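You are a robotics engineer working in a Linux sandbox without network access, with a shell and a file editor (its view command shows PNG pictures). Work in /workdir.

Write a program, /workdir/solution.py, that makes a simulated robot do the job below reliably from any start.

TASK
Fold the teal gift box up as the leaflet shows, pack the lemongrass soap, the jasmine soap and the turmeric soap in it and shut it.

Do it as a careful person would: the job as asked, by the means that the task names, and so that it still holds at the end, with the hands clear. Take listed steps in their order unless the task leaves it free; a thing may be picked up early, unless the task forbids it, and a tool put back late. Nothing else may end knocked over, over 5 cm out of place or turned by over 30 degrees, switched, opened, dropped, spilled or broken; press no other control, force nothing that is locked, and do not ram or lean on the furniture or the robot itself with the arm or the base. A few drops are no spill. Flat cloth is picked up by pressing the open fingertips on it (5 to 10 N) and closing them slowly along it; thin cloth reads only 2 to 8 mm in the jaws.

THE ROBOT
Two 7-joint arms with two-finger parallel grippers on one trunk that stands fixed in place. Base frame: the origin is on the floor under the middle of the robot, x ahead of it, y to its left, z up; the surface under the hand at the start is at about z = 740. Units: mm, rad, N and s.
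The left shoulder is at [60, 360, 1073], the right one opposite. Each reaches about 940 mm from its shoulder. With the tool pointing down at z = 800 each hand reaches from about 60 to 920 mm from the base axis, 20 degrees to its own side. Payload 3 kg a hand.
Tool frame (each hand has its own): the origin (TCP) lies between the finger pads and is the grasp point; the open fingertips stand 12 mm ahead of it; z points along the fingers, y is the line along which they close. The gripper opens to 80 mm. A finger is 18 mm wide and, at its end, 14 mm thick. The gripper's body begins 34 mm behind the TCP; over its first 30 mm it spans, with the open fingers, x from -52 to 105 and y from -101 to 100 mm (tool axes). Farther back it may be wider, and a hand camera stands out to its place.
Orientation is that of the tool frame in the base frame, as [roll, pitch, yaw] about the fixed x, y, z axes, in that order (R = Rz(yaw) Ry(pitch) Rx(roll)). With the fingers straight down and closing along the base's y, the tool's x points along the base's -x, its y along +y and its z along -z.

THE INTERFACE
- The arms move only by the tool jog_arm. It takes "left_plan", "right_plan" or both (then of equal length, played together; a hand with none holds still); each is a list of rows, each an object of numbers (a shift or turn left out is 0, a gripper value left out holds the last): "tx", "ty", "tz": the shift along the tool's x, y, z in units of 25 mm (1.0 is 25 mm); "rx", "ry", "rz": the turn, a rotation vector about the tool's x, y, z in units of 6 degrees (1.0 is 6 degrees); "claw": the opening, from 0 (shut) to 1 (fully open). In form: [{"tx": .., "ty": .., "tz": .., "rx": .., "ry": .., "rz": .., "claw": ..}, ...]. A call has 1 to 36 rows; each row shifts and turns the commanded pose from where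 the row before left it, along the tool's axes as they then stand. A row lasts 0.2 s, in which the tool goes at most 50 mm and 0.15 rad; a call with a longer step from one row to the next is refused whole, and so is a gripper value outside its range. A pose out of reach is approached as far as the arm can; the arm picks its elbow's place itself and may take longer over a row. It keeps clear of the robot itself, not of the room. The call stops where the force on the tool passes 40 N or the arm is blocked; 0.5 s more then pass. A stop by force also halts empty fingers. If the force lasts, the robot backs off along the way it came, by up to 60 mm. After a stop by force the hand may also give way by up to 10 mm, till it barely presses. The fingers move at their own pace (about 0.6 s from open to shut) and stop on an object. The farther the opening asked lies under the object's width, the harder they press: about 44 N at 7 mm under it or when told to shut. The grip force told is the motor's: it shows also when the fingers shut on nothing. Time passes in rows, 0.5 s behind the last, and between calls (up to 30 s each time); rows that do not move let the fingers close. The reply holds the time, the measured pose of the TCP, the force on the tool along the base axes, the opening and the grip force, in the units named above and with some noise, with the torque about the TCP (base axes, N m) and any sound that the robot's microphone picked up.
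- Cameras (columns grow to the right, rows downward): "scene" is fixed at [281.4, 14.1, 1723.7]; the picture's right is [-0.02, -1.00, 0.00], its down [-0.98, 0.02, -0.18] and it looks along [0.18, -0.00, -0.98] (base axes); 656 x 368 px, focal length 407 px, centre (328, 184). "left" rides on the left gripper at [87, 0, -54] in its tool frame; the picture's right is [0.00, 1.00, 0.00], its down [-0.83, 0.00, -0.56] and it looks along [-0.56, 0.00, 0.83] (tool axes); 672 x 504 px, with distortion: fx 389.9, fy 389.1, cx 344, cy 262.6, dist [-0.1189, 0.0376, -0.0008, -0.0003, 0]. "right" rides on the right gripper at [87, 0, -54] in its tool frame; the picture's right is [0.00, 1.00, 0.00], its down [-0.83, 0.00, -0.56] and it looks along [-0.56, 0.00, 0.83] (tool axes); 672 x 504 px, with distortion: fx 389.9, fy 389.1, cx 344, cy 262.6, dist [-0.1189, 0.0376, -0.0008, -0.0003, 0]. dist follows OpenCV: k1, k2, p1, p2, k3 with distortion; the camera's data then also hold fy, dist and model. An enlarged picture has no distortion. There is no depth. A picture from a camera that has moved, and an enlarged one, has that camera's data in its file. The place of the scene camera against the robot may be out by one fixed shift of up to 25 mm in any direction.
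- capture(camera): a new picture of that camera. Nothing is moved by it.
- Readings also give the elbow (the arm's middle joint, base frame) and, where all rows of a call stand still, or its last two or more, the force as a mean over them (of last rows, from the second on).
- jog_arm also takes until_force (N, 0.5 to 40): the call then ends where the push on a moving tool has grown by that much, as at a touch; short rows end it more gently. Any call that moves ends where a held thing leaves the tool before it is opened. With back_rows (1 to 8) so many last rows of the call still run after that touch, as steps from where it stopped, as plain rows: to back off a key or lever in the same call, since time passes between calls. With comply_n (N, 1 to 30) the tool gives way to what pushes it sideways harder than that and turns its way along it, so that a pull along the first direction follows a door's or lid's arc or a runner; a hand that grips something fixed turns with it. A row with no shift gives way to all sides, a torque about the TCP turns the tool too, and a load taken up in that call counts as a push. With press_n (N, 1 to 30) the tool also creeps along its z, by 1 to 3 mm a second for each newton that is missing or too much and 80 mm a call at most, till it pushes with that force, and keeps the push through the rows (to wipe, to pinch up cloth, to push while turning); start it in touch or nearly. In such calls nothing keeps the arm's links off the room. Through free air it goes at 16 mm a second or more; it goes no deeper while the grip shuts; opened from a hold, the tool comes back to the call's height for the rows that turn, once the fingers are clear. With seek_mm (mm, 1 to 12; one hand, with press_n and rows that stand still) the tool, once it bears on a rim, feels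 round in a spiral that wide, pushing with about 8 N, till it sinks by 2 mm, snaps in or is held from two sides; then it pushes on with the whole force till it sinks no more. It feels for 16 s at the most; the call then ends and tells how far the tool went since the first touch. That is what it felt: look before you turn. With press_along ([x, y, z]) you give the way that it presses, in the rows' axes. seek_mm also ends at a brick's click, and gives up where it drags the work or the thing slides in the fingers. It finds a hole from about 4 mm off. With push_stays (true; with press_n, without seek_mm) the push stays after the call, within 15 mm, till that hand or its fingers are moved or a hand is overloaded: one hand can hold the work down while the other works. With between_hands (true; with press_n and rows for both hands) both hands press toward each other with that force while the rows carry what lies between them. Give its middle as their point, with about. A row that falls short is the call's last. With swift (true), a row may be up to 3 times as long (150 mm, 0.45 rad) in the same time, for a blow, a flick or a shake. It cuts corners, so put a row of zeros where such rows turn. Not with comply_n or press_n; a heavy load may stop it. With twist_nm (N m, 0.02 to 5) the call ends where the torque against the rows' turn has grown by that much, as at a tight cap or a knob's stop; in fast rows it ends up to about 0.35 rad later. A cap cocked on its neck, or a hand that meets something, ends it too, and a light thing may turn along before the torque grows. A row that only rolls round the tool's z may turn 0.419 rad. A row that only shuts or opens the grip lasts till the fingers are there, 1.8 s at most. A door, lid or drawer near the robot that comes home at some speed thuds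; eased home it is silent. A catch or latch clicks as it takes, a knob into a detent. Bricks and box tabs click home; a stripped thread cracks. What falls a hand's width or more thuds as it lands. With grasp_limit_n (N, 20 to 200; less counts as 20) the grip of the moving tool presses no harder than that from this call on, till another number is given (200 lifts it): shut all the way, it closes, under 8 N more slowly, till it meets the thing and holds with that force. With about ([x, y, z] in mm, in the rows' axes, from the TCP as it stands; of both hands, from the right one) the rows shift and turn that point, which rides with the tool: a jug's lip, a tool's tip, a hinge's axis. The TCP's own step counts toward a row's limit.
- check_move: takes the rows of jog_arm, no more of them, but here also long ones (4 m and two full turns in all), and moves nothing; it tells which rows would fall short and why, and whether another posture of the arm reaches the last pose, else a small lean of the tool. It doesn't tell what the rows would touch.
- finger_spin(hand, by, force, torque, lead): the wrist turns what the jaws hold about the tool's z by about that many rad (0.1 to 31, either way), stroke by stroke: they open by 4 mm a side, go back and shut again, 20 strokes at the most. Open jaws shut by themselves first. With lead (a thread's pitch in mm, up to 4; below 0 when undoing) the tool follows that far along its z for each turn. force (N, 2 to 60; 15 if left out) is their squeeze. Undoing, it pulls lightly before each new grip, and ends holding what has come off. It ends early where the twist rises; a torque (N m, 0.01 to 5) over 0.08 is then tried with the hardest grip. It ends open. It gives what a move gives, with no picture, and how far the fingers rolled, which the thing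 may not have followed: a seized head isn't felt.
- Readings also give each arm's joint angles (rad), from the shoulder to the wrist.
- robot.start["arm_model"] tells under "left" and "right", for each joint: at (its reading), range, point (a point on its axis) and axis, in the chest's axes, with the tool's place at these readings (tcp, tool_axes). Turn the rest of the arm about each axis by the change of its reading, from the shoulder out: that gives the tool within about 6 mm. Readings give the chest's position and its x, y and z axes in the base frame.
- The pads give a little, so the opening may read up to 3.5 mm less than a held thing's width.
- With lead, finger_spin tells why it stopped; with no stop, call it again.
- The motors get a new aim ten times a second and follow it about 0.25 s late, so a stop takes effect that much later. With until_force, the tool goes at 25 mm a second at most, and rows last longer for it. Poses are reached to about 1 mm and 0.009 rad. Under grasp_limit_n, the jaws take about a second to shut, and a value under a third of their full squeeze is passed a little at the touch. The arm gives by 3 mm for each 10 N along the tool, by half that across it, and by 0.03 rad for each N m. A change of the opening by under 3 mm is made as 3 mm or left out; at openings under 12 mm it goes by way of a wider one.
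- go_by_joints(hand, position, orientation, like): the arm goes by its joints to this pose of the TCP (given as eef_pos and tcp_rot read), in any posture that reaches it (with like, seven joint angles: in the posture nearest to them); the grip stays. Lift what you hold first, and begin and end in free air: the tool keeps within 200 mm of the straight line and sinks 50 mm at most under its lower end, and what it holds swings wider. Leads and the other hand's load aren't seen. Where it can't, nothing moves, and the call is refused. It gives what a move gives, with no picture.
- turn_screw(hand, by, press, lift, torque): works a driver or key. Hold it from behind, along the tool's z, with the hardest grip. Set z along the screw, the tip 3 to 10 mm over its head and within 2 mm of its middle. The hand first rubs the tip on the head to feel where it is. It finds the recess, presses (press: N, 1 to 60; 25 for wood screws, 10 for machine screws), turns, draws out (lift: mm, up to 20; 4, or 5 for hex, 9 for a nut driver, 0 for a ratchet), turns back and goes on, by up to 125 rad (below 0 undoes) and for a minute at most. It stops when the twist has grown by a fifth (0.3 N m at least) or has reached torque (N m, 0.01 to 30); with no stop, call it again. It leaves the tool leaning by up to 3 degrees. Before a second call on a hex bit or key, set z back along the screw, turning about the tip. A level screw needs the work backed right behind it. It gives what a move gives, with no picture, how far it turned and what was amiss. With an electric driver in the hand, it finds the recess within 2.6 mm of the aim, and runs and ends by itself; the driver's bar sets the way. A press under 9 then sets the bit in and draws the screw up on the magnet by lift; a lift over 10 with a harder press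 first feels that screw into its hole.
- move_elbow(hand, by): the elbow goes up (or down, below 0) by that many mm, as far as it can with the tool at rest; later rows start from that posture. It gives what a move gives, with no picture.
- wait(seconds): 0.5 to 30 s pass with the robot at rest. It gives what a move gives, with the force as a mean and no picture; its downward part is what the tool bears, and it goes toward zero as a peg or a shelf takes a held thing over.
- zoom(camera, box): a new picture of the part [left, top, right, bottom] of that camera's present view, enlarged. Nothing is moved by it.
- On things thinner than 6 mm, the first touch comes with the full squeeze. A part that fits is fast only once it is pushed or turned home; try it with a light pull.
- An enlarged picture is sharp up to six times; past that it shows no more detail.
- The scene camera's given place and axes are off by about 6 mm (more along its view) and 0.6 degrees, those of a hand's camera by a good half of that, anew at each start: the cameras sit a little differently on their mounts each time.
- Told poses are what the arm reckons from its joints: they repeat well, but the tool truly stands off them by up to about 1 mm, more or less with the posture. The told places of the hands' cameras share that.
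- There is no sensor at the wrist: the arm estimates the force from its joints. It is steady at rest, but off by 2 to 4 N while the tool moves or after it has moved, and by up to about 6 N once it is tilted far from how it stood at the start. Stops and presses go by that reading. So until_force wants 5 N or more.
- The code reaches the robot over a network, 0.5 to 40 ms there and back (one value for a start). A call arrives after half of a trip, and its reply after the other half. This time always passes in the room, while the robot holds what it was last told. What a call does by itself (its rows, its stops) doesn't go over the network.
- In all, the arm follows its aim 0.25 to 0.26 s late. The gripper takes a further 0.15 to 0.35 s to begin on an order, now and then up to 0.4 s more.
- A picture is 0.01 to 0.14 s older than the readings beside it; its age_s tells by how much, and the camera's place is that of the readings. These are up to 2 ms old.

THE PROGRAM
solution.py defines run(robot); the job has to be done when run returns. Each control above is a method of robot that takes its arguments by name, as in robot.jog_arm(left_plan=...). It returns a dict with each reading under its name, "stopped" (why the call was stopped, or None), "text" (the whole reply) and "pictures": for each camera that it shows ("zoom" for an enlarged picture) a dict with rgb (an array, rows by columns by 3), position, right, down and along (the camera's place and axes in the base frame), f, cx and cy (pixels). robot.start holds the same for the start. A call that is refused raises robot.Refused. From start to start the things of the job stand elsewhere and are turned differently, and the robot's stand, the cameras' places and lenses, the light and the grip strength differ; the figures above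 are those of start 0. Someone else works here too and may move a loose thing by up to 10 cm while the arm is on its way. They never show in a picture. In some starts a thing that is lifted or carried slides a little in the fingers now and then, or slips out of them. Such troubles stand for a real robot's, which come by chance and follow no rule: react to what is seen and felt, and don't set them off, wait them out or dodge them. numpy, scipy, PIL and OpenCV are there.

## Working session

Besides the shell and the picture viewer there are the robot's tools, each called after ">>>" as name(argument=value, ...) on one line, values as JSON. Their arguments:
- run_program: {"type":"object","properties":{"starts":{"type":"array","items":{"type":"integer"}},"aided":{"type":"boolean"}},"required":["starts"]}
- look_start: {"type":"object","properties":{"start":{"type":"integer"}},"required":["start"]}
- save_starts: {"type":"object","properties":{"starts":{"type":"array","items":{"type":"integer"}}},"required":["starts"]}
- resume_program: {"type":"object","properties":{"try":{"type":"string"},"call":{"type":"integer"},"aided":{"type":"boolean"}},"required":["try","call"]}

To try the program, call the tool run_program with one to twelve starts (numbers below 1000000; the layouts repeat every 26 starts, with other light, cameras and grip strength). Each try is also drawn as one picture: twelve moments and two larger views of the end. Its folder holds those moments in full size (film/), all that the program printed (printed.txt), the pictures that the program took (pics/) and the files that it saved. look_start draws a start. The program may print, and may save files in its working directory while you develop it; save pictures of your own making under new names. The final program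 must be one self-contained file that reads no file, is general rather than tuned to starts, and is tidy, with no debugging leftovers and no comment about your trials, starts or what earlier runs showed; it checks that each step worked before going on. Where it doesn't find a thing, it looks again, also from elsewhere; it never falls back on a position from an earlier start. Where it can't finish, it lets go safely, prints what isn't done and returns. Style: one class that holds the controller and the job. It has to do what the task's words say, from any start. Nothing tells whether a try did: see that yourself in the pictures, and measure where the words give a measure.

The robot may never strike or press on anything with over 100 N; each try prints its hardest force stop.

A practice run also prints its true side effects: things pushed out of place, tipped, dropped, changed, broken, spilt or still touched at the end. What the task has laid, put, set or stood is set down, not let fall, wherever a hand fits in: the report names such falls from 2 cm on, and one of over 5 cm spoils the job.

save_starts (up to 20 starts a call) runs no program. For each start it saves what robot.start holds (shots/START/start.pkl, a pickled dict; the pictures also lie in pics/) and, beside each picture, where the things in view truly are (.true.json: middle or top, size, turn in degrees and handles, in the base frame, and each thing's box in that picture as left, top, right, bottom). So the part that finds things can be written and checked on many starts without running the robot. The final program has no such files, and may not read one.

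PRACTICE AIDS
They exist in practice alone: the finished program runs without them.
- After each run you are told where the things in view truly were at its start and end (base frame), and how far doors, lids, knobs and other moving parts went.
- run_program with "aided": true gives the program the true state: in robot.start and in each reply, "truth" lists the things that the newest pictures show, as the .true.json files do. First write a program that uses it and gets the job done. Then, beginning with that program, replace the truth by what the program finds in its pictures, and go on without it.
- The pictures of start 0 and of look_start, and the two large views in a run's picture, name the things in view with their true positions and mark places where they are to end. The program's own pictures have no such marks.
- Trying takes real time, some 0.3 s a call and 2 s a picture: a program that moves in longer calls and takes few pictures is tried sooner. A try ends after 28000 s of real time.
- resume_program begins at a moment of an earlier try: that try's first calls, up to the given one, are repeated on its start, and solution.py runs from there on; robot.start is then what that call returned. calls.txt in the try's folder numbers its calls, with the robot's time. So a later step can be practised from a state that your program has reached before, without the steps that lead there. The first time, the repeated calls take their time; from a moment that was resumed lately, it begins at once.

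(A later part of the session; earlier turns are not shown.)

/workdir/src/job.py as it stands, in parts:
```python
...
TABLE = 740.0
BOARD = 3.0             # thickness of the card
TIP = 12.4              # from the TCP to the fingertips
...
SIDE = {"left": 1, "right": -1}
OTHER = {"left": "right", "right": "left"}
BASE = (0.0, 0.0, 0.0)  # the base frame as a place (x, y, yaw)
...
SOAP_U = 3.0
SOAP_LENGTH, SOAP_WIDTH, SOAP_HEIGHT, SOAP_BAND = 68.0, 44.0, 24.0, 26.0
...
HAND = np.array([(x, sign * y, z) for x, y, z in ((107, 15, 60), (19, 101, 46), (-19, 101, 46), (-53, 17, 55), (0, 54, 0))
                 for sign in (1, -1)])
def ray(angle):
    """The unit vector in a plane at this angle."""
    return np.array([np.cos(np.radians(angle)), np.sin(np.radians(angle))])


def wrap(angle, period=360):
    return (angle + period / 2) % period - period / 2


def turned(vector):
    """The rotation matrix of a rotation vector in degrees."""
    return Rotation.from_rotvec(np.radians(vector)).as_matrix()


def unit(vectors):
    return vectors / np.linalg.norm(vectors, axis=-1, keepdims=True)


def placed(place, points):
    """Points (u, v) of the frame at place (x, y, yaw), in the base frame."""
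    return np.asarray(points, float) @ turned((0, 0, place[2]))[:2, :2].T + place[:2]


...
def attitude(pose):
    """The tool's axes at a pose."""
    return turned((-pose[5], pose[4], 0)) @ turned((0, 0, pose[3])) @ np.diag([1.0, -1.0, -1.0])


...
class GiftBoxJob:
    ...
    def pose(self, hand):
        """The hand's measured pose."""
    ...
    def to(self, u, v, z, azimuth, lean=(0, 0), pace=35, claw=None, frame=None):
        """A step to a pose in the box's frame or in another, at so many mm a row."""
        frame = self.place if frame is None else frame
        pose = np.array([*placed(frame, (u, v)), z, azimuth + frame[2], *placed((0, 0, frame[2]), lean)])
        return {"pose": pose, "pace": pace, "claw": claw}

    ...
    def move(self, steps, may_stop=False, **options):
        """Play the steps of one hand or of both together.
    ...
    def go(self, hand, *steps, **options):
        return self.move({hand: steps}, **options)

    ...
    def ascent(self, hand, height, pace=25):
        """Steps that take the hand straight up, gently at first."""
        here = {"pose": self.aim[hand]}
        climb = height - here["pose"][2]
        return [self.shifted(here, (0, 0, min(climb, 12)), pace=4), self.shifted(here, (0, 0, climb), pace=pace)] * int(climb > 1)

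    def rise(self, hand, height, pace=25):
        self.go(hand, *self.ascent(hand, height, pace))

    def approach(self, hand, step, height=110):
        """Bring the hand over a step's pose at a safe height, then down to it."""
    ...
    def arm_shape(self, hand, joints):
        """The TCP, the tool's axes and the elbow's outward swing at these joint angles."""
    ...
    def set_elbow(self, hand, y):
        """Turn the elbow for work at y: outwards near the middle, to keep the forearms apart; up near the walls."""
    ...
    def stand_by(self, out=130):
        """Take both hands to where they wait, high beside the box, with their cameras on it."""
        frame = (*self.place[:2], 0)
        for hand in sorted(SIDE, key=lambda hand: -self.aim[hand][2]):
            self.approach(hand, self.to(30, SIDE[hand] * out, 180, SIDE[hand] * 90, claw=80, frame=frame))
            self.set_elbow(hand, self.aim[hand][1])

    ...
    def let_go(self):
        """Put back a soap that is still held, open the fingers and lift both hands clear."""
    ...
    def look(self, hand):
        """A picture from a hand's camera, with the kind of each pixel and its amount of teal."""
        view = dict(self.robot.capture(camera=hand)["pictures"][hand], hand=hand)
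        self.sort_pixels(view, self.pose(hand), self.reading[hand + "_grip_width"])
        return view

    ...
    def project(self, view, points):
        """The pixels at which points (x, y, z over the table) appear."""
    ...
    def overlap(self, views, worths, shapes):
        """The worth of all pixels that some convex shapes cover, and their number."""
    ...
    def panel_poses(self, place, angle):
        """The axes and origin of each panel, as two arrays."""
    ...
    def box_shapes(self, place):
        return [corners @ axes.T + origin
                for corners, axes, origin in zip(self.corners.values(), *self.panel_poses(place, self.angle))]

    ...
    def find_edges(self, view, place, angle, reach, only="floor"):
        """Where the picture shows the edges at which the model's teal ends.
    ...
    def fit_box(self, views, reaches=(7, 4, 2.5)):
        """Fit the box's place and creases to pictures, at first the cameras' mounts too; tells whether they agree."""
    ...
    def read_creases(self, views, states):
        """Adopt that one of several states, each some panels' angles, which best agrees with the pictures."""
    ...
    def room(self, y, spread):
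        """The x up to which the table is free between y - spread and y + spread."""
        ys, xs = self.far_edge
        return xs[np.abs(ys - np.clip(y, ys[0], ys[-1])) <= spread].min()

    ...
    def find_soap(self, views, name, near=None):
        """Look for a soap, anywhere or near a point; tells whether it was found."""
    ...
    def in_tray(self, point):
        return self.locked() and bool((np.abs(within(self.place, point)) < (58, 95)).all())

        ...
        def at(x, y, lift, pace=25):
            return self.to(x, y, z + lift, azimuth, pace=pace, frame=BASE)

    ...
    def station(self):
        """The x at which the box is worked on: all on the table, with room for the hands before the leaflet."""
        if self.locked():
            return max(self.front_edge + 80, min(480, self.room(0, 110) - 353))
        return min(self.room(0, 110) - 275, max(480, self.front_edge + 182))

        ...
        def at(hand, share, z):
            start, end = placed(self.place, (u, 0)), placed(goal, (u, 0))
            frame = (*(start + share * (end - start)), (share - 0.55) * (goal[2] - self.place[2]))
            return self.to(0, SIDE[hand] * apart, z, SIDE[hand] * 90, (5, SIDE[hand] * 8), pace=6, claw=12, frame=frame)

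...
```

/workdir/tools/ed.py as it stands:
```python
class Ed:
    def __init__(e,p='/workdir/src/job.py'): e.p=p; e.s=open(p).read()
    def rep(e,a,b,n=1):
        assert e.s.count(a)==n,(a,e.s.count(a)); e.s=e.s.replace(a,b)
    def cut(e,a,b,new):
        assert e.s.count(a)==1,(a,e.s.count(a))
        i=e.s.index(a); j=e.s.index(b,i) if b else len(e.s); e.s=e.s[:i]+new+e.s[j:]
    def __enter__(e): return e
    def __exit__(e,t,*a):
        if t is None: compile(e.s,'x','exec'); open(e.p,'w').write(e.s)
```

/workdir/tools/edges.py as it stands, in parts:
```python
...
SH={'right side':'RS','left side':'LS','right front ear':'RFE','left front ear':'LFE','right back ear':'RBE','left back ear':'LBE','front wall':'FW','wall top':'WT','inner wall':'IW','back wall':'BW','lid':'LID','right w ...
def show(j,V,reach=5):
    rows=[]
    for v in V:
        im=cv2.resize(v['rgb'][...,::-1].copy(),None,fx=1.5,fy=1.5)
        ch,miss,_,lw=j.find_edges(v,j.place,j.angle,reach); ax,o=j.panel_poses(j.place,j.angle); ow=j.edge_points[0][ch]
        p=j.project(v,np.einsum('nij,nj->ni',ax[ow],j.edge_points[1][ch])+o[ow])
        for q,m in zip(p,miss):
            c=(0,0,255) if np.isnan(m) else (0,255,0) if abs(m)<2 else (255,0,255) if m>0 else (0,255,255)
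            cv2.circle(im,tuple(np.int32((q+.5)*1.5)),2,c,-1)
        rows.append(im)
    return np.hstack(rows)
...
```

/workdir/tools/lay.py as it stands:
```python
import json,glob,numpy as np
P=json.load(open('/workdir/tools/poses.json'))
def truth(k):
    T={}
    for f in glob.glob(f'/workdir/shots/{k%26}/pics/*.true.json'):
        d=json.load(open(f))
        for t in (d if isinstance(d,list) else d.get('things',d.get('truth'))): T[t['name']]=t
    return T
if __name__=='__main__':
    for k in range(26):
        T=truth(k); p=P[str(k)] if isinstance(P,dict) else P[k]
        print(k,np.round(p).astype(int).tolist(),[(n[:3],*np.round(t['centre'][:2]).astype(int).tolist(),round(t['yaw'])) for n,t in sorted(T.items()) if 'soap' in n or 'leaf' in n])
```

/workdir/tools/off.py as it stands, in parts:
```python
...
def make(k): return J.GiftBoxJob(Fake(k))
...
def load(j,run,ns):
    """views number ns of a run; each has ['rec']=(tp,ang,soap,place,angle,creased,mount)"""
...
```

```bash
cd /workdir && ./py - <<'E'
from ed import Ed
with Ed() as e:
    # offset between the arms
    e.rep("""        self.aim = {hand: self.pose(hand) for hand in SIDE}
        self.mount""","""        self.split = np.zeros(2)                              # how far each arm truly stands off the mean of both
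        self.aim = {hand: self.pose(hand) for hand in SIDE}
        self.mount""")
    e.rep("""TIP * axes[:, 2] - (0, 0, TABLE)
        tilt""","""TIP * axes[:, 2] + (*(SIDE[hand] * self.split), -TABLE)
        tilt""")
    e.cut("    def camera(self, view","    def project(",
'''    def camera(self, view):
        """The camera's place over the table and its axes, corrected for how it sits on the hand."""
        hand, axes = view["hand"], np.column_stack([view["right"], view["down"], view["along"]])
        eye = view["position"] + axes @ self.mount[hand][:3] + (*(SIDE[hand] * self.split), -TABLE)
        return eye, axes @ turned(self.mount[hand][3:])

''')
    e.cut("    def fit_box(self","    def read_creases(",
'''    def fit_box(self, views, reaches=(7, 4, 2.5)):
        """Fit the box's place and creases to pictures, at first the cameras' mounts too; tells whether they agree."""
        free = list(self.creased)
        before = np.r_[self.place, self.split, [self.angle[name] for name in free]]
        likely, slack, share = before, [30] * 3 + [0.5] * 2 + [3] * len(free), 0.55
        if not self.calibrated:
            before, likely = np.r_[before, self.mount["left"], self.mount["right"]], np.r_[before, np.zeros(12)]
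            slack, share, reaches = slack + ([3.5] * 3 + [0.35] * 3) * 2, 0.82, (14, 9, *reaches)

        def adopt(values):
            self.place, self.split = np.array([*values[:2], wrap(values[2])]), values[3:5]
            self.angle = {**self.angle, **dict(zip(free, values[5:]))}
            if not self.calibrated:
                self.mount = dict(zip(SIDE, values[-12:].reshape(2, 6)))

        def errors(values, edges, scale):
            adopt(values)
            axes, origins = self.panel_poses(self.place, self.angle)
            parts = [(values - likely) / slack]
            for view, (chosen, found, planes, _) in zip(views, edges):
                owners = self.edge_points[0][chosen]
                points = np.einsum("nij,nj->ni", axes[owners], self.edge_points[1][chosen]) + origins[owners]
                eye, camera = self.camera(view)
                miss = (((points - eye) @ camera) * planes).sum(1)[np.isfinite(found)]
                parts.append(scale * np.sign(miss) * np.sqrt(np.log1p((miss / scale) ** 2)))
            return np.concatenate(parts)

        values = before
        for reach in reaches:
            edges = [self.find_edges(view, self.angle, reach) for view in views]
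            values = least_squares(errors, values, args=(edges, reach / 3), max_nfev=15).x
            adopt(values)
        edges = [self.find_edges(view, self.angle, 3) for view in views]
        miss, lengthwise = (np.concatenate([edge[part] for edge in edges]) for part in (1, 3))
        close = np.abs(np.nan_to_num(miss, nan=9)) < 2
        self.agreement = [(close[group].sum(), group.sum()) for group in (lengthwise, ~lengthwise)]
        if close.sum() < 40 or any(group.sum() > 30 and close[group].mean() < share for group in (lengthwise, ~lengthwise)):
            adopt(before)
            return False
        for hand, sign in SIDE.items():
            self.aim[hand] = self.aim[hand] + np.r_[sign * (self.split - before[3:5]), 0, 0, 0, 0]
        return True

''')
    e.rep("def find_edges(self, view, place, angle, reach, only=\"floor\"):","def find_edges(self, view, angle, reach, only=\"floor\"):")
    e.rep("        poses = self.panel_poses(place, angle)\n        owners, points","        poses = self.panel_poses(self.place, angle)\n        owners, points")
    e.rep("ray(place[2])) > 0.7","ray(self.place[2])) > 0.7")
    e.rep("self.find_edges(view, self.place, {**self.angle, **state}, 4,","self.find_edges(view, {**self.angle, **state}, 4,")
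    # elbows
    e.cut("    def set_elbow(self","        axes = attitude(self.aim[hand])",
'''    def set_elbow(self, hand, y=None):
        """Turn the elbow out for work here and at y near the middle, to keep the forearms apart; else up, clear of the walls."""
        joints = self.reading[hand + "_joint angles"]
        swing = 0 if y is None else np.interp(max(SIDE[hand] * y, SIDE[hand] * self.aim[hand][1]), (140, 300), (46, 0))
        if swing - 15 < self.arm_shape(hand, joints)[2] < max(swing + 5, 18):
            return
''')
    e.rep("tcp = self.aim[hand][:3] + (0, 0, TABLE) - TIP * axes[:, 2]","tcp = self.aim[hand][:3] - (*(SIDE[hand] * self.split), -TABLE) - TIP * axes[:, 2]")
    e.cut("    def stand_by(self","    def let_go(",
'''    def stand_by(self):
        """Take both hands to where they wait, high beside the box, with their cameras on it."""
        for hand in sorted(SIDE, key=lambda hand: -self.aim[hand][2]):
            step = self.to(30, SIDE[hand] * 125, 180, SIDE[hand] * 90, claw=80, frame=(*self.place[:2], 0))
            self.approach(hand, step)
            self.set_elbow(hand, step["pose"][1])

    def stand_back(self, x, ys):
        """Take the hands high up to these ys, where their cameras overlook the table."""
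        self.move({hand: self.ascent(hand, 250, 35) for hand in ys})
        for hand in ys:
            self.set_elbow(hand)
        self.move({hand: [self.to(x, y, 400, SIDE[hand] * 90, (0, -SIDE[hand] * 15), claw=80, frame=BASE)]
                   for hand, y in ys.items()})

''')
    e.rep("""        for hand in SIDE:
            self.set_elbow(hand, SIDE[hand] * max(""","""        self.stand_by()
        for hand in SIDE:
            self.set_elbow(hand, SIDE[hand] * max(""")
    # grasping
    e.cut("    def choose_grip(self","        step = self.to(*place[:2], floor + height",
'''    def from_shoulder(self, point):
        """The way to a point on the table from the shoulder on its side."""
        model = self.arm_model["left" if point[1] > 0 else "right"]
        return point[:2] - np.add(self.reading["chest position"], model["point"][0])[:2]

    def cramped(self, point, margin=0):
        """Whether a point is too near a shoulder for an upright hand."""
        return np.linalg.norm(self.from_shoulder(point)) < 315 + margin

    def choose_grip(self, hand, place, spans):
        """The azimuth, span and lean at which to take a soap: clear of the leaflet, and leaning away from a near shoulder."""
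        way, lean = unit(self.from_shoulder(place)), 25 * self.cramped(place)
        heading = np.degrees(np.arctan2(way[1], way[0]))

        def merit(grip):
            azimuth, span = grip
            points = placed((*place[:2], azimuth), HAND[:, :2])
            clearance = min(self.room(y, 12) + 0.4 * z - x for (x, y), z in zip(points, HAND[:, 2]))
            return (min(clearance, 25) - 5 * spans.index(span) - 0.02 * abs(azimuth - SIDE[hand] * 90)
                    - 5 * lean * ray(azimuth) @ way)

        grips = [(place[2] + turn, span) for span in spans for turn in range(90 * (span == SOAP_LENGTH) - 540, 541, 180)]
        azimuth, span = max((grip for grip in grips if 0 < SIDE[hand] * (grip[0] - heading) < 230), key=merit)
        return azimuth, span, -lean * ray(azimuth)

    def grasp(self, name, spans, height):
        """Take a soap across one of these spans, with the fingertips so high over its base; gives the hand."""
        for _ in range(4):
            before = self.soaps[name]
            hand = "left" if before[1] > 0 else "right"
            azimuth, span, lean = self.choose_grip(hand, before, spans)
            self.stand_back(self.station() + 130, {OTHER[hand]: -SIDE[hand] * 260})
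            self.rise(hand, 150)
            self.set_elbow(hand)
            self.go(hand, self.to(*self.aim[hand][:3], azimuth, lean, frame=BASE))
            self.approach(hand, self.to(*before[:2], 100, azimuth, lean, claw=80, frame=BASE), height=130)
            if not self.find_soap([self.look(hand)], name, before[:2]):
                raise RuntimeError(f"the {name} soap is gone")
            place = self.soaps[name]
            turn = wrap(place[2] - before[2], 180)
            if np.linalg.norm((place - before)[:2]) < 12 and abs(turn) < 12:
                break
        else:
            raise RuntimeError(f"the {name} soap does not lie still")
        floor, opening = (BOARD, 75) if self.in_tray(place[:2]) else (0, 80)
''')
    e.rep("step = self.to(*place[:2], floor + height, azimuth + turn, pace=3,","step = self.to(*place[:2], floor + height, azimuth + turn, placed((0, 0, turn), lean), pace=3,")
    e.rep("(x, y, z, azimuth), sign = self.aim[hand][:4], SIDE[hand]","(x, y, z, azimuth, *lean), sign = self.aim[hand], SIDE[hand]")
    e.rep("return self.to(x, y, z + lift, azimuth, pace=pace, frame=BASE)","return self.to(x, y, z + lift, azimuth, lean, pace=pace, frame=BASE)")
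    e.rep('''would be near the leaflet, under the working hands or on the box's way."""
        if abs(point[1]) < 220 + margin or point[0] > self.room(point[1], 110) - 140 - margin:''',
'''would be under the working hands, near the leaflet or a shoulder, or on the box's way."""
        if abs(point[1]) < 220 + margin or point[0] > self.room(point[1], 110) - 140 - margin or self.cramped(point, margin):''')
    e.rep("        self.stand_by(out=210)\n","")
    e.rep("""        def at(v, z, pace=25):
            return self.to(SOAP_U, v, z, sign * 90, pace=pace)
""","""        def at(v, z, u=SOAP_U):
            return self.to(u, v, z, sign * 90, pace=25)
""")
    e.rep("at(sign * 200, 45), at(sign * 170, 61))","at(sign * 200, 45, 35), at(sign * 170, 61, 20))")
E
grep -n "find_edges\|self.camera(" src/job.py tools/*.py | cut -c1-160; sed -i 's/j.find_edges(v,j.place,j.angle,reach)/j.find_edges(v,j.angle,reach)/' tools/edges.py; ./py tools/edges.py 066_start22 92 93 fit;  ./py tools/edges.py 066_start0 418 419 fit; cp /tmp/v.png /tmp/a.png; sed -n 417,510p runs/066_start0/log.txt | cut -c1-230
```

```text
src/job.py:349:        eye, axes = self.camera(view)
src/job.py:366:        away = np.array([np.linalg.norm(grid - self.camera(view)[0], axis=-1) for view in views])
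src/job.py:450:    def find_edges(self, view, angle, reach, only="floor"):
src/job.py:465:        eye, axes = self.camera(view)
src/job.py:519:                eye, camera = self.camera(view)
src/job.py:526:            edges = [self.find_edges(view, self.angle, reach) for view in views]
src/job.py:529:        edges = [self.find_edges(view, self.angle, 3) for view in views]
src/job.py:543:            misses = [self.find_edges(view, {**self.angle, **state}, 4, next(iter(state)))[1] for view in views]
tools/edges.py:9:        ch,miss,_,lw=j.find_edges(v,j.place,j.angle,reach); ax,o=j.panel_poses(j.place,j.angle); ow=j.edge_points[0][ch]
{'left': [0.17, -0.82, 0.98, 0.25, -0.35, 0.29], 'right': [-1.76, -2.17, 9.15, -0.54, -0.11, -0.16]}
True [(np.int64(318), np.int64(369)), (np.int64(176), np.int64(191))] [ 1.5 -0.   0. ]
{'left': [0.81, -3.5, -7.67, -0.26, -0.35, -0.04], 'right': [-3.97, -3.5, 3.54, -0.04, 0.06, 0.06]}
True [(np.int64(21), np.int64(37)), (np.int64(120), np.int64(204))] [ 2.  -0.7  0.1]
=== 15 shut the lid (call 413)
414 898s approach:222<close_lid:1132 R[226.5 -22.4 180.2]a-90 F[2 -2 2] w80/0 s53y401 err[0.5 -0.6 0.1] 
415 899s approach:227<close_lid:1132 R[226.9 -21.4 177.3]a-90 F[2 -2 2] w80/0 s53y401 err[0.5 -0.6 0.1] 
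416 903s approach:222<close_lid:1133 L[-94.9 0.1 110.2]a180 F[2 0 2] w70/0 s-15y243 err[0.5 -0.7 0.1] 
417 904s approach:227<close_lid:1133 L[-95.3 -0.4 90.0]a180 F[2 0 1] w70/0 s-21y212 err[0.5 -0.7 0.1] 
   fit [418, 419] False [(20, 35), (118, 218)] [360.2 -0.3 -0.3] err[0.5 -0.7 0.1] LBE80/86 WT74/86 BW47/46
420 906s let_go:309<shut:1153 R[226.1 -21.7 196.8]a-90 F[1 -1 0] w80/0 s54y403 err[0.5 -0.7 0.1] 
421 910s let_go:309<shut:1153 L[-95.4 -0.1 180.1]a180 F[1 0 0] w78/0 s-20y302 err[0.5 -0.7 0.1] 
   LET GO
422 915s shut:1154<run:1196 L[-95.4 0.0 180.0]a180 F[1 0 0] w78/0 s-20y302 R[226.2 -21.8 196.8]a-90 F[1 -1 1] w80/0 s54y403 err[0.5 -0.7 0.1] 
423 917s stand_back:287<overview:555 L[-95.6 -0.2 250.0]a179 F[1 0 1] w78/0 s-22y355 R[226.4 -21.9 249.8]a-90 F[2 -2 0] w80/0 s54y402 err[0.6 -0.6 0.1] 
424 918s set_elbow:270<stand_back:290 L[-95.1 -0.5 249.6]a180 F[1 0 3] w78/0 s-1y394 R[226.2 -21.7 249.7]a-90 F[2 -2 1] w80/0 s54y401 err[0.6 -0.6 0.1] 
425 921s set_elbow:270<stand_back:290 L[-95.2 -0.4 249.8]a180 F[1 1 3] w78/0 s-1y394 R[227.3 -20.5 250.6]a-90 F[0 -1 -0] w80/0 s1y261 err[0.6 -0.6 0.1] 
426 925s stand_back:291<overview:555 L[188.1 380.3 400.4]a90 F[0 -1 2] w78/0 s30y489 R[191.9 -378.9 400.1]a-90 F[2 -2 1] w80/0 s3y372 err[0.2 -0.3 -0.3] 
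429 927s stand_back:291<overview:555 L[188.7 200.2 400.3]a90 F[-1 1 2] w78/0 s10y373 R[191.0 -198.2 399.8]a-90 F[1 -3 1] w80/0 s-0y336 err[0.5 -0.6 0.0] 
   fit [427, 428, 430, 431] True [(52, 67), (308, 330)] [360.0 0.2 -0.2] err[0.3 -0.2 0.1] RS92/89 LBE80/86 WT74/86 RW93/90 BW47/46
   read BW 48/46.2 LID 0/0.7 FL 54/51.0
   fit [427, 428, 430, 431] True [(57, 64), (320, 343)] [359.4 0.2 -0.2] err[-0.3 -0.1 0.1] RS92/89 LBE80/86 WT74/86 FL54/51 LID1/1
432 932s approach:222<stand_by:282 L[29.8 129.6 180.0]a90 F[1 -0 2] w78/0 s17y426 err[-0.2 -0.2 0.1] 
433 937s set_elbow:270<stand_by:283 L[29.9 129.7 179.6]a90 F[0 -0 1] w78/0 s49y545 R[191.6 -199.1 399.8]a-90 F[1 -1 2] w80/0 s-0y336 err[-0.2 -0.2 0.1] 
434 939s approach:222<stand_by:282 R[30.6 -130.3 179.0]a-90 F[1 -2 1] w80/0 s-1y344 err[-0.2 -0.1 0.1] 
435 943s set_elbow:270<stand_by:283 L[29.7 129.7 179.5]a90 F[-0 1 2] w78/0 s49y545 R[31.0 -129.2 180.5]a-90 F[0 -0 1] w80/0 s49y544 err[-0.2 -0.1 0.1] 
   fit [436, 437] True [(120, 137), (335, 350)] [360.0 -0.1 -0.2] err[0.4 -0.4 0.1] LBE80/86 WT74/86 LID1/1
   read BW 48/46.2 LID 0/0.7 FL 54/51.0
   fit [436, 437] True [(118, 140), (336, 352)] [359.9 -0.1 -0.3] err[0.3 -0.4 0.0] LBE82/86 WT73/86 LID1/1
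438 946s approach:222<close_lid:1132 R[226.2 -21.6 179.8]a-90 F[1 -3 2] w80/0 s54y403 err[0.3 -0.4 0.1] 
439 947s approach:227<close_lid:1132 R[226.2 -21.3 176.9]a-90 F[1 -2 2] w80/0 s54y403 err[0.3 -0.4 0.1] 
440 951s approach:222<close_lid:1133 L[-94.4 0.6 109.8]a180 F[2 1 1] w70/0 s-15y243 err[0.3 -0.5 0.1] 
441 952s approach:227<close_lid:1133 L[-94.8 0.0 89.7]a180 F[2 1 2] w70/0 s-21y212 err[0.3 -0.5 0.1] 
   fit [442, 443] True [(23, 34), (136, 212)] [361.5 -0.0 -0.2] err[1.9 -0.4 0.1] LBE82/86 WT74/86 LID0/1
444 956s close_lid:1135<shut:1153 L[-71.0 0.0 12.7]a180 F[1 -1 0] w70/0 s-35y118 err[-0.1 -0.4 0.1] 
445 962s close_lid:1136<shut:1153 R[97.1 -21.4 109.2]a-90 F[3 -2 1] w80/0 s56y431 err[-0.1 -0.4 0.1] RBE90 BW91 LID9
446 965s close_lid:1137<shut:1153 R[37.0 -21.5 60.7]a-90 F[2 -3 5] w80/0 s60y432 err[-0.2 -0.4 0.2] LBE90 LID54
447 967s close_lid:1138<shut:1153 L[-119.4 22.7 69.8]a180 F[3 0 1] w0/34 s-30y199 err[0.1 -0.2 0.6] 
448 968s close_lid:1139<shut:1153 R[30.7 -21.3 49.1]a-90 F[2 -1 4] w80/0 s61y433 err[1.1 0.1 0.6] LID63
449 970s close_lid:1140<shut:1153 L[-70.5 22.1 79.6]a180 F[2 1 1] w0/34 s-30y183 err[1.4 -0.1 0.5] 
450 971s together:1129<close_lid:1143 L[-69.6 21.7 72.3]a180 F[1 -0 2] w0/34 s-30y175 R[29.8 -21.1 47.1]a-90 F[2 -2 4] w80/0 s60y433 err[1.4 0.1 0.5] LID65 FL55
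451 972s together:1129<close_lid:1143 L[-65.3 22.2 68.0]a180 F[0 0 3] w0/34 s-31y168 R[30.7 -21.1 47.0]a-90 F[2 -2 2] w80/0 s60y432 err[0.8 -0.2 0.7] BW87 LID71 FL62
452 973s together:1129<close_lid:1143 L[-61.8 22.5 63.3]a180 F[-2 0 3] w0/34 s-31y162 R[30.3 -21.3 47.6]a-90 F[4 -2 0] w80/0 s60y433 err[0.7 -0.4 1.0] FL76
453 975s together:1129<close_lid:1143 L[-56.7 22.6 61.1]a179 F[-4 1 4] w0/34 s-31y157 R[30.6 -21.8 48.0]a-90 F[5 -3 -1] w80/0 s60y433 err[1.1 -0.1 1.4] BW84 LID74 FL89
454 976s together:1129<close_lid:1143 L[-51.6 22.0 59.8]a179 F[-5 0 3] w0/34 s-31y154 R[31.0 -21.8 48.5]a-91 F[6 -3 -0] w80/0 s60y433 err[0.4 -5.0 5.4] FL99
455 977s together:1129<close_lid:1143 L[-51.0 21.6 60.1]a179 F[-5 1 3] w0/34 s-31y154 R[30.6 -21.7 48.1]a-91 F[7 -3 0] w80/0 s60y433 err[1.1 -5.0 5.6] FL101
456 978s together:1129<close_lid:1143 L[-52.4 22.2 53.7]a179 F[-4 1 3] w0/34 s-32y148 R[28.9 -21.6 46.6]a-90 F[6 -3 0] w80/0 s59y434 err[1.3 -5.2 5.7] LID75
457 979s together:1129<close_lid:1143 L[-54.8 22.1 47.8]a179 F[-3 1 4] w0/34 s-33y144 R[27.5 -21.6 44.9]a-90 F[4 -2 3] w80/0 s58y434 err[1.7 -5.1 5.9] LID78 FL99
458 980s together:1129<close_lid:1143 L[-55.9 22.5 46.6]a179 F[-3 0 2] w0/34 s-33y143 R[27.1 -21.2 43.8]a-91 F[3 -3 4] w80/0 s58y434 err[1.7 -5.1 5.9] FL98
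459 981s together:1129<close_lid:1143 L[-57.0 22.5 46.6]a179 F[-3 0 -0] w0/34 s-33y144 R[27.2 -20.8 43.4]a-90 F[4 -3 8] w80/0 s57y433 err[1.5 -5.2 5.9] FL94
460 982s together:1129<close_lid:1143 L[-57.7 22.8 47.6]a179 F[-3 0 0] w0/34 s-32y145 R[26.9 -21.0 42.5]a-90 F[5 -2 8] w80/0 s56y434 err[1.2 -5.2 6.1] BW85 LID81 FL90
461 986s close_lid:1144<shut:1153 L[-110.1 149.9 129.8]a109 F[1 -0 2] w0/34 s25y490 err[2.3 -4.8 6.2] LID83
462 987s close_lid:1146<shut:1153 R[25.4 -21.4 38.5]a-90 F[0 -2 4] w80/0 s54y430 err[2.3 -4.8 6.2] LID87
463 989s close_lid:1146<shut:1153 R[24.5 -21.3 36.0]a-90 F[2 -3 3] w80/0 s52y425 err[2.3 -4.8 6.2] LID90 FL88
464 990s close_lid:1146<shut:1153 R[24.6 -21.2 34.2]a-90 F[2 -3 4] w80/0 s51y423 err[2.3 -4.8 6.2] LW94 LID93 FL86
465 991s close_lid:1146<shut:1153 R[24.3 -21.1 33.3]a-90 F[2 -3 5] w80/0 s50y421 err[2.3 -4.8 6.2] BW87
466 998s close_lid:1147<shut:1153 L[-109.7 149.9 129.8]a110 F[1 0 2] w0/34 s25y489 R[24.7 -21.3 32.4]a-90 F[2 -2 4] w80/0 s50y421 err[2.3 -4.8 6.2] LID95 FL85
467 1001s close_lid:1148<shut:1153 R[41.1 -21.8 80.1]a-90 F[2 -2 0] w80/0 s55y440 err[2.3 -4.8 6.2] 
468 1006s shut:1154<run:1196 L[-109.8 149.9 129.8]a110 F[1 1 2] w0/34 s25y489 R[40.9 -21.7 79.9]a-90 F[2 -2 0] w80/0 s55y439 err[2.3 -4.8 6.2] 
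469 1009s approach:222<stand_by:282 L[30.1 130.8 180.2]a90 F[-0 1 2] w80/0 s28y469 err[2.3 -4.8 6.2] 
470 1015s set_elbow:270<stand_by:283 L[29.0 130.1 180.2]a90 F[-0 0 2] w80/0 s49y544 R[40.9 -21.6 79.9]a-90 F[2 -2 2] w80/0 s55y439 err[2.3 -4.8 6.2] 
471 1018s approach:222<stand_by:282 R[30.5 -129.7 180.0]a-90 F[1 -1 0] w80/0 s49y544 err[2.3 -4.7 6.1] 
   fit [472, 473] True [(124, 163), (243, 247)] [359.8 3.9 -6.2] err[0.2 -1.0 0.1] LBE81/89 RBE86/89 WT73/86 FL88/85 LID94/95
   read BW 88/86.9 LID 48/94.7 FL 54/84.6
   fit [472, 473] True [(84, 111), (228, 285)] [359.6 3.7 -6.1] err[0.0 -1.3 0.2] LBE81/89 RBE86/89 WT72/86 FL54/85 LID44/95
474 1021s approach:222<close_lid:1132 R[226.1 -22.5 180.3]a-96 F[0 -2 2] w80/0 s53y423 err[0.2 -1.3 0.2] 
475 1022s approach:227<close_lid:1132 R[226.2 -22.5 177.8]a-96 F[0 -2 2] w80/0 s53y423 err[0.2 -1.3 0.2] 
476 1026s approach:222<close_lid:1133 L[-94.4 0.3 109.9]a174 F[2 -0 1] w70/0 s-17y245 err[0.2 -1.3 0.2] 
477 1028s approach:227<close_lid:1133 L[-94.9 0.1 89.9]a174 F[0 -0 2] w70/0 s-23y211 err[0.2 -1.3 0.2] 
   fit [478, 479] False [(34, 41), (44, 91)] [359.6 3.7 -6.1] err[0.2 -1.3 0.2] LBE81/89 RBE86/89 WT72/86 FL54/85 LID44/95
480 1031s let_go:309<shut:1153 R[225.5 -21.9 196.7]a-96 F[0 -1 0] w80/0 s53y422 err[0.2 -1.3 0.2] 
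481 1034s let_go:309<shut:1153 L[-95.3 -0.1 179.9]a174 F[2 1 1] w78/0 s-17y318 err[0.2 -1.3 0.2] 
   LET GO
482 1040s shut:1154<run:1196 L[-95.4 -0.1 180.0]a174 F[2 1 1] w78/0 s-17y318 R[226.2 -22.6 196.9]a-96 F[0 -2 0] w80/0 s53y422 err[0.2 -1.3 0.2] 
483 1041s stand_back:287<overview:555 L[-95.1 0.2 250.7]a174 F[1 1 1] w78/0 s-19y378 R[225.3 -22.2 249.8]a-96 F[1 -3 2] w80/0 s53y422 err[0.2 -1.3 0.2] 
484 1043s set_elbow:270<stand_back:290 L[-94.9 0.3 249.7]a173 F[-0 1 2] w78/0 s-1y414 R[225.7 -22.2 249.4]a-96 F[1 -1 2] w80/0 s53y422 err[0.2 -1.3 0.2] 
485 1046s set_elbow:270<stand_back:290 L[-95.2 0.1 250.1]a173 F[-0 0 1] w78/0 s-1y414 R[226.0 -23.0 250.2]a-96 F[1 -3 2] w80/0 s1y273 err[0.2 -1.3 0.2] 
486 1049s stand_back:291<overview:555 L[149.2 394.6 400.5]a90 F[0 -1 2] w78/0 s31y493 R[229.6 -361.0 399.9]a-90 F[1 -2 -0] w80/0 s3y371 err[-0.2 -1.4 -0.1] 
489 1051s stand_back:291<overview:555 L[168.1 215.2 399.9]a90 F[-0 1 3] w78/0 s11y381 R[210.1 -182.0 400.0]a-90 F[1 -1 0] w80/0 s-0y337 err[-0.2 -1.4 -0.1] 
   fit [487, 488, 490, 491] False [(17, 45), (52, 128)] [359.6 3.7 -6.1] err[-0.2 -1.4 -0.1] LBE81/89 RBE86/89 WT72/86 FL54/85 LID44/95
   read BW 88/86.9 LID 96/94.7 FL 88/84.6
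   fit [487, 488, 490, 491] True [(229, 230), (147, 152)] [357.7 4.6 -6.1] err[-2.2 -0.7 -0.1] LS95/89 RS99/89 LBE82/89 RBE86/89 FW92/89 WT72/86 RW93/90 FL88/85 LID95/95
492 1056s approach:222<drag_box:843 R[-58.3 0.7 170.3]a-96 F[1 -1 1] w26/0 s-1y303 err[-1.8 -0.6 0.2] 
493 1058s approach:227<drag_box:843 R[-58.8 0.4 89.5]a-96 F[0 -1 0] w26/0 s3y260 err[-1.8 -0.6 0.2] 
   fit [494, 495] True [(68, 69), (139, 140)] [358.6 4.3 -5.8] err[-1.0 -0.8 0.5] LS94/89 RS99/89 LBE82/89 RBE86/89 WT72/86 RW93/90 FL88/85 LID96/95
496 1061s drag_box:845<arrange:857 R[-55.5 2.3 36.1]a-96 F[2 -3 20] w8/44 s3y224 err[-2.8 -2.8 0.4] FL82
497 1064s drag_box:846<arrange:857 R[-56.9 -9.9 89.8]a-90 F[1 -1 0] w26/0 s3y266 err[-8.7 2.0 -5.1] LID96 FL81
498 1066s stand_back:287<overview:555 L[190.9 200.2 399.8]a90 F[-0 1 3] w78/0 s12y382 R[-58.3 0.2 249.7]a-90 F[0 -1 1] w26/0 s-5y343 err[-8.2 -2.3 0.7] 
499 1069s stand_back:291<overview:555 L[190.6 200.3 400.0]a90 F[-0 1 2] w78/0 s12y382 R[190.6 -199.8 400.2]a-90 F[0 -1 0] w80/0 s-0y337 err[-8.0 -2.4 0.6] 
   fit [500, 501] True [(128, 128), (125, 130)] [366.8 0.8 -0.4] err[-0.2 -1.5 0.2] LS96/90 RS100/90 LBE81/89 RBE86/89 WT71/87 RW94/90 FL88/81 LID96/96
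502 1071s approach:222<stand_by:282 L[29.5 129.7 180.3]a90 F[-0 -0 2] w78/0 s17y425 err[-0.4 -1.3 0.2] 
503 1077s set_elbow:270<stand_by:283 L[28.7 130.6 180.2]a90 F[1 0 1] w78/0 s49y544 R[184.7 -199.2 399.8]a-90 F[0 0 1] w80/0 s-0y336 err[-0.4 -1.3 0.2] 
504 1079s approach:222<stand_by:282 R[30.6 -129.0 179.8]a-90 F[2 -2 0] w80/0 s-1y339 err[-0.3 -1.4 0.2] 
505 1083s set_elbow:270<stand_by:283 L[28.6 130.5 180.2]a90 F[0 0 2] w78/0 s49y544 R[30.7 -129.2 180.2]a-90 F[1 -1 0] w80/0 s49y541 err[-0.3 -1.4 0.2] 
   fit [506, 507] True [(142, 180), (236, 240)] [367.1 1.0 -0.5] err[-0.1 -1.2 0.2] LS98/90 RS99/90 LBE81/89 RBE86/89 WT71/87 RW95/90 FL88/81 LID96/96
   read BW 88/87.0 LID 96/96.4 FL 88/80.9
   fit [506, 507] True [(128, 173), (237, 241)] [367.2 0.9 -0.5] err[-0.0 -1.3 0.2] LS97/90 RS92/90 LBE81/89 RBE86/89 WT71/87 RW95/90 FL88/81 LID97/96
=== end
```

```bash
cd /workdir && cat > /tmp/s9.py <<'E'
import off,sys,numpy as np,cv2,pickle
import job as J
from edges import show,SH
run='066_start0'; j=off.make(0); j.calibrated=True
ns=[472,473]; rec=pickle.load(open(f'runs/{run}/views/{ns[0]}.pkl','rb'))[3:]
j.mount=rec[6]; j.place=rec[3]; j.angle=rec[4]; j.creased=rec[5]; V=off.load(j,run,ns); print(j.fit_box(V),j.agreement)
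worth=np.zeros(7); worth[[J.TEAL,J.WOOD]]=1,-1
W=[np.float32(worth)[v['kind']] for v in V]; base=dict(j.angle)
for s in J.LID_STATES:
    if s['back wall']!=88: continue
    j.angle={**base,**s}
    m=np.concatenate([j.find_edges(v,j.angle,4,'back wall')[1] for v in V])
    print(s,len(m),(np.exp(-(np.nan_to_num(m,nan=9)/2)**2)-.35).sum().round(),np.round(j.overlap(V,W,j.box_shapes(j.place))))
j.angle={**base,'back wall':88,'lid':48,'flap':54}; a=show(j,V); j.angle=base; b=show(j,V)
cv2.imwrite('/tmp/v.png',cv2.resize(np.vstack([a,b,cv2.imread('/tmp/a.png')]),None,fx=.7,fy=.7,interpolation=3))
E
./py /tmp/s9.py
```

```text
True [(np.int64(186), np.int64(245)), (np.int64(237), np.int64(255))]
{'back wall': 88, 'lid': 0, 'flap': 54} 158 -41.0 [41271. 96476.]
{'back wall': 88, 'lid': 8, 'flap': 54} 139 -37.0 [46350. 91141.]
{'back wall': 88, 'lid': 16, 'flap': 54} 105 -8.0 [47793. 89659.]
{'back wall': 88, 'lid': 24, 'flap': 54} 121 8.0 [44333. 92966.]
{'back wall': 88, 'lid': 32, 'flap': 54} 159 26.0 [41806. 95781.]
{'back wall': 88, 'lid': 40, 'flap': 54} 177 62.0 [40861. 97660.]
{'back wall': 88, 'lid': 48, 'flap': 54} 220 68.0 [41209. 97833.]
{'back wall': 88, 'lid': 56, 'flap': 54} 255 60.0 [43274. 95642.]
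{'back wall': 88, 'lid': 64, 'flap': 54} 260 44.0 [46095. 92067.]
{'back wall': 88, 'lid': 72, 'flap': 54} 268 22.0 [50186. 87403.]
{'back wall': 88, 'lid': 80, 'flap': 54} 237 21.0 [55699. 81889.]
{'back wall': 88, 'lid': 88, 'flap': 88} 174 37.0 [61347. 75838.]
{'back wall': 88, 'lid': 96, 'flap': 88} 122 65.0 [61995. 75189.]
```

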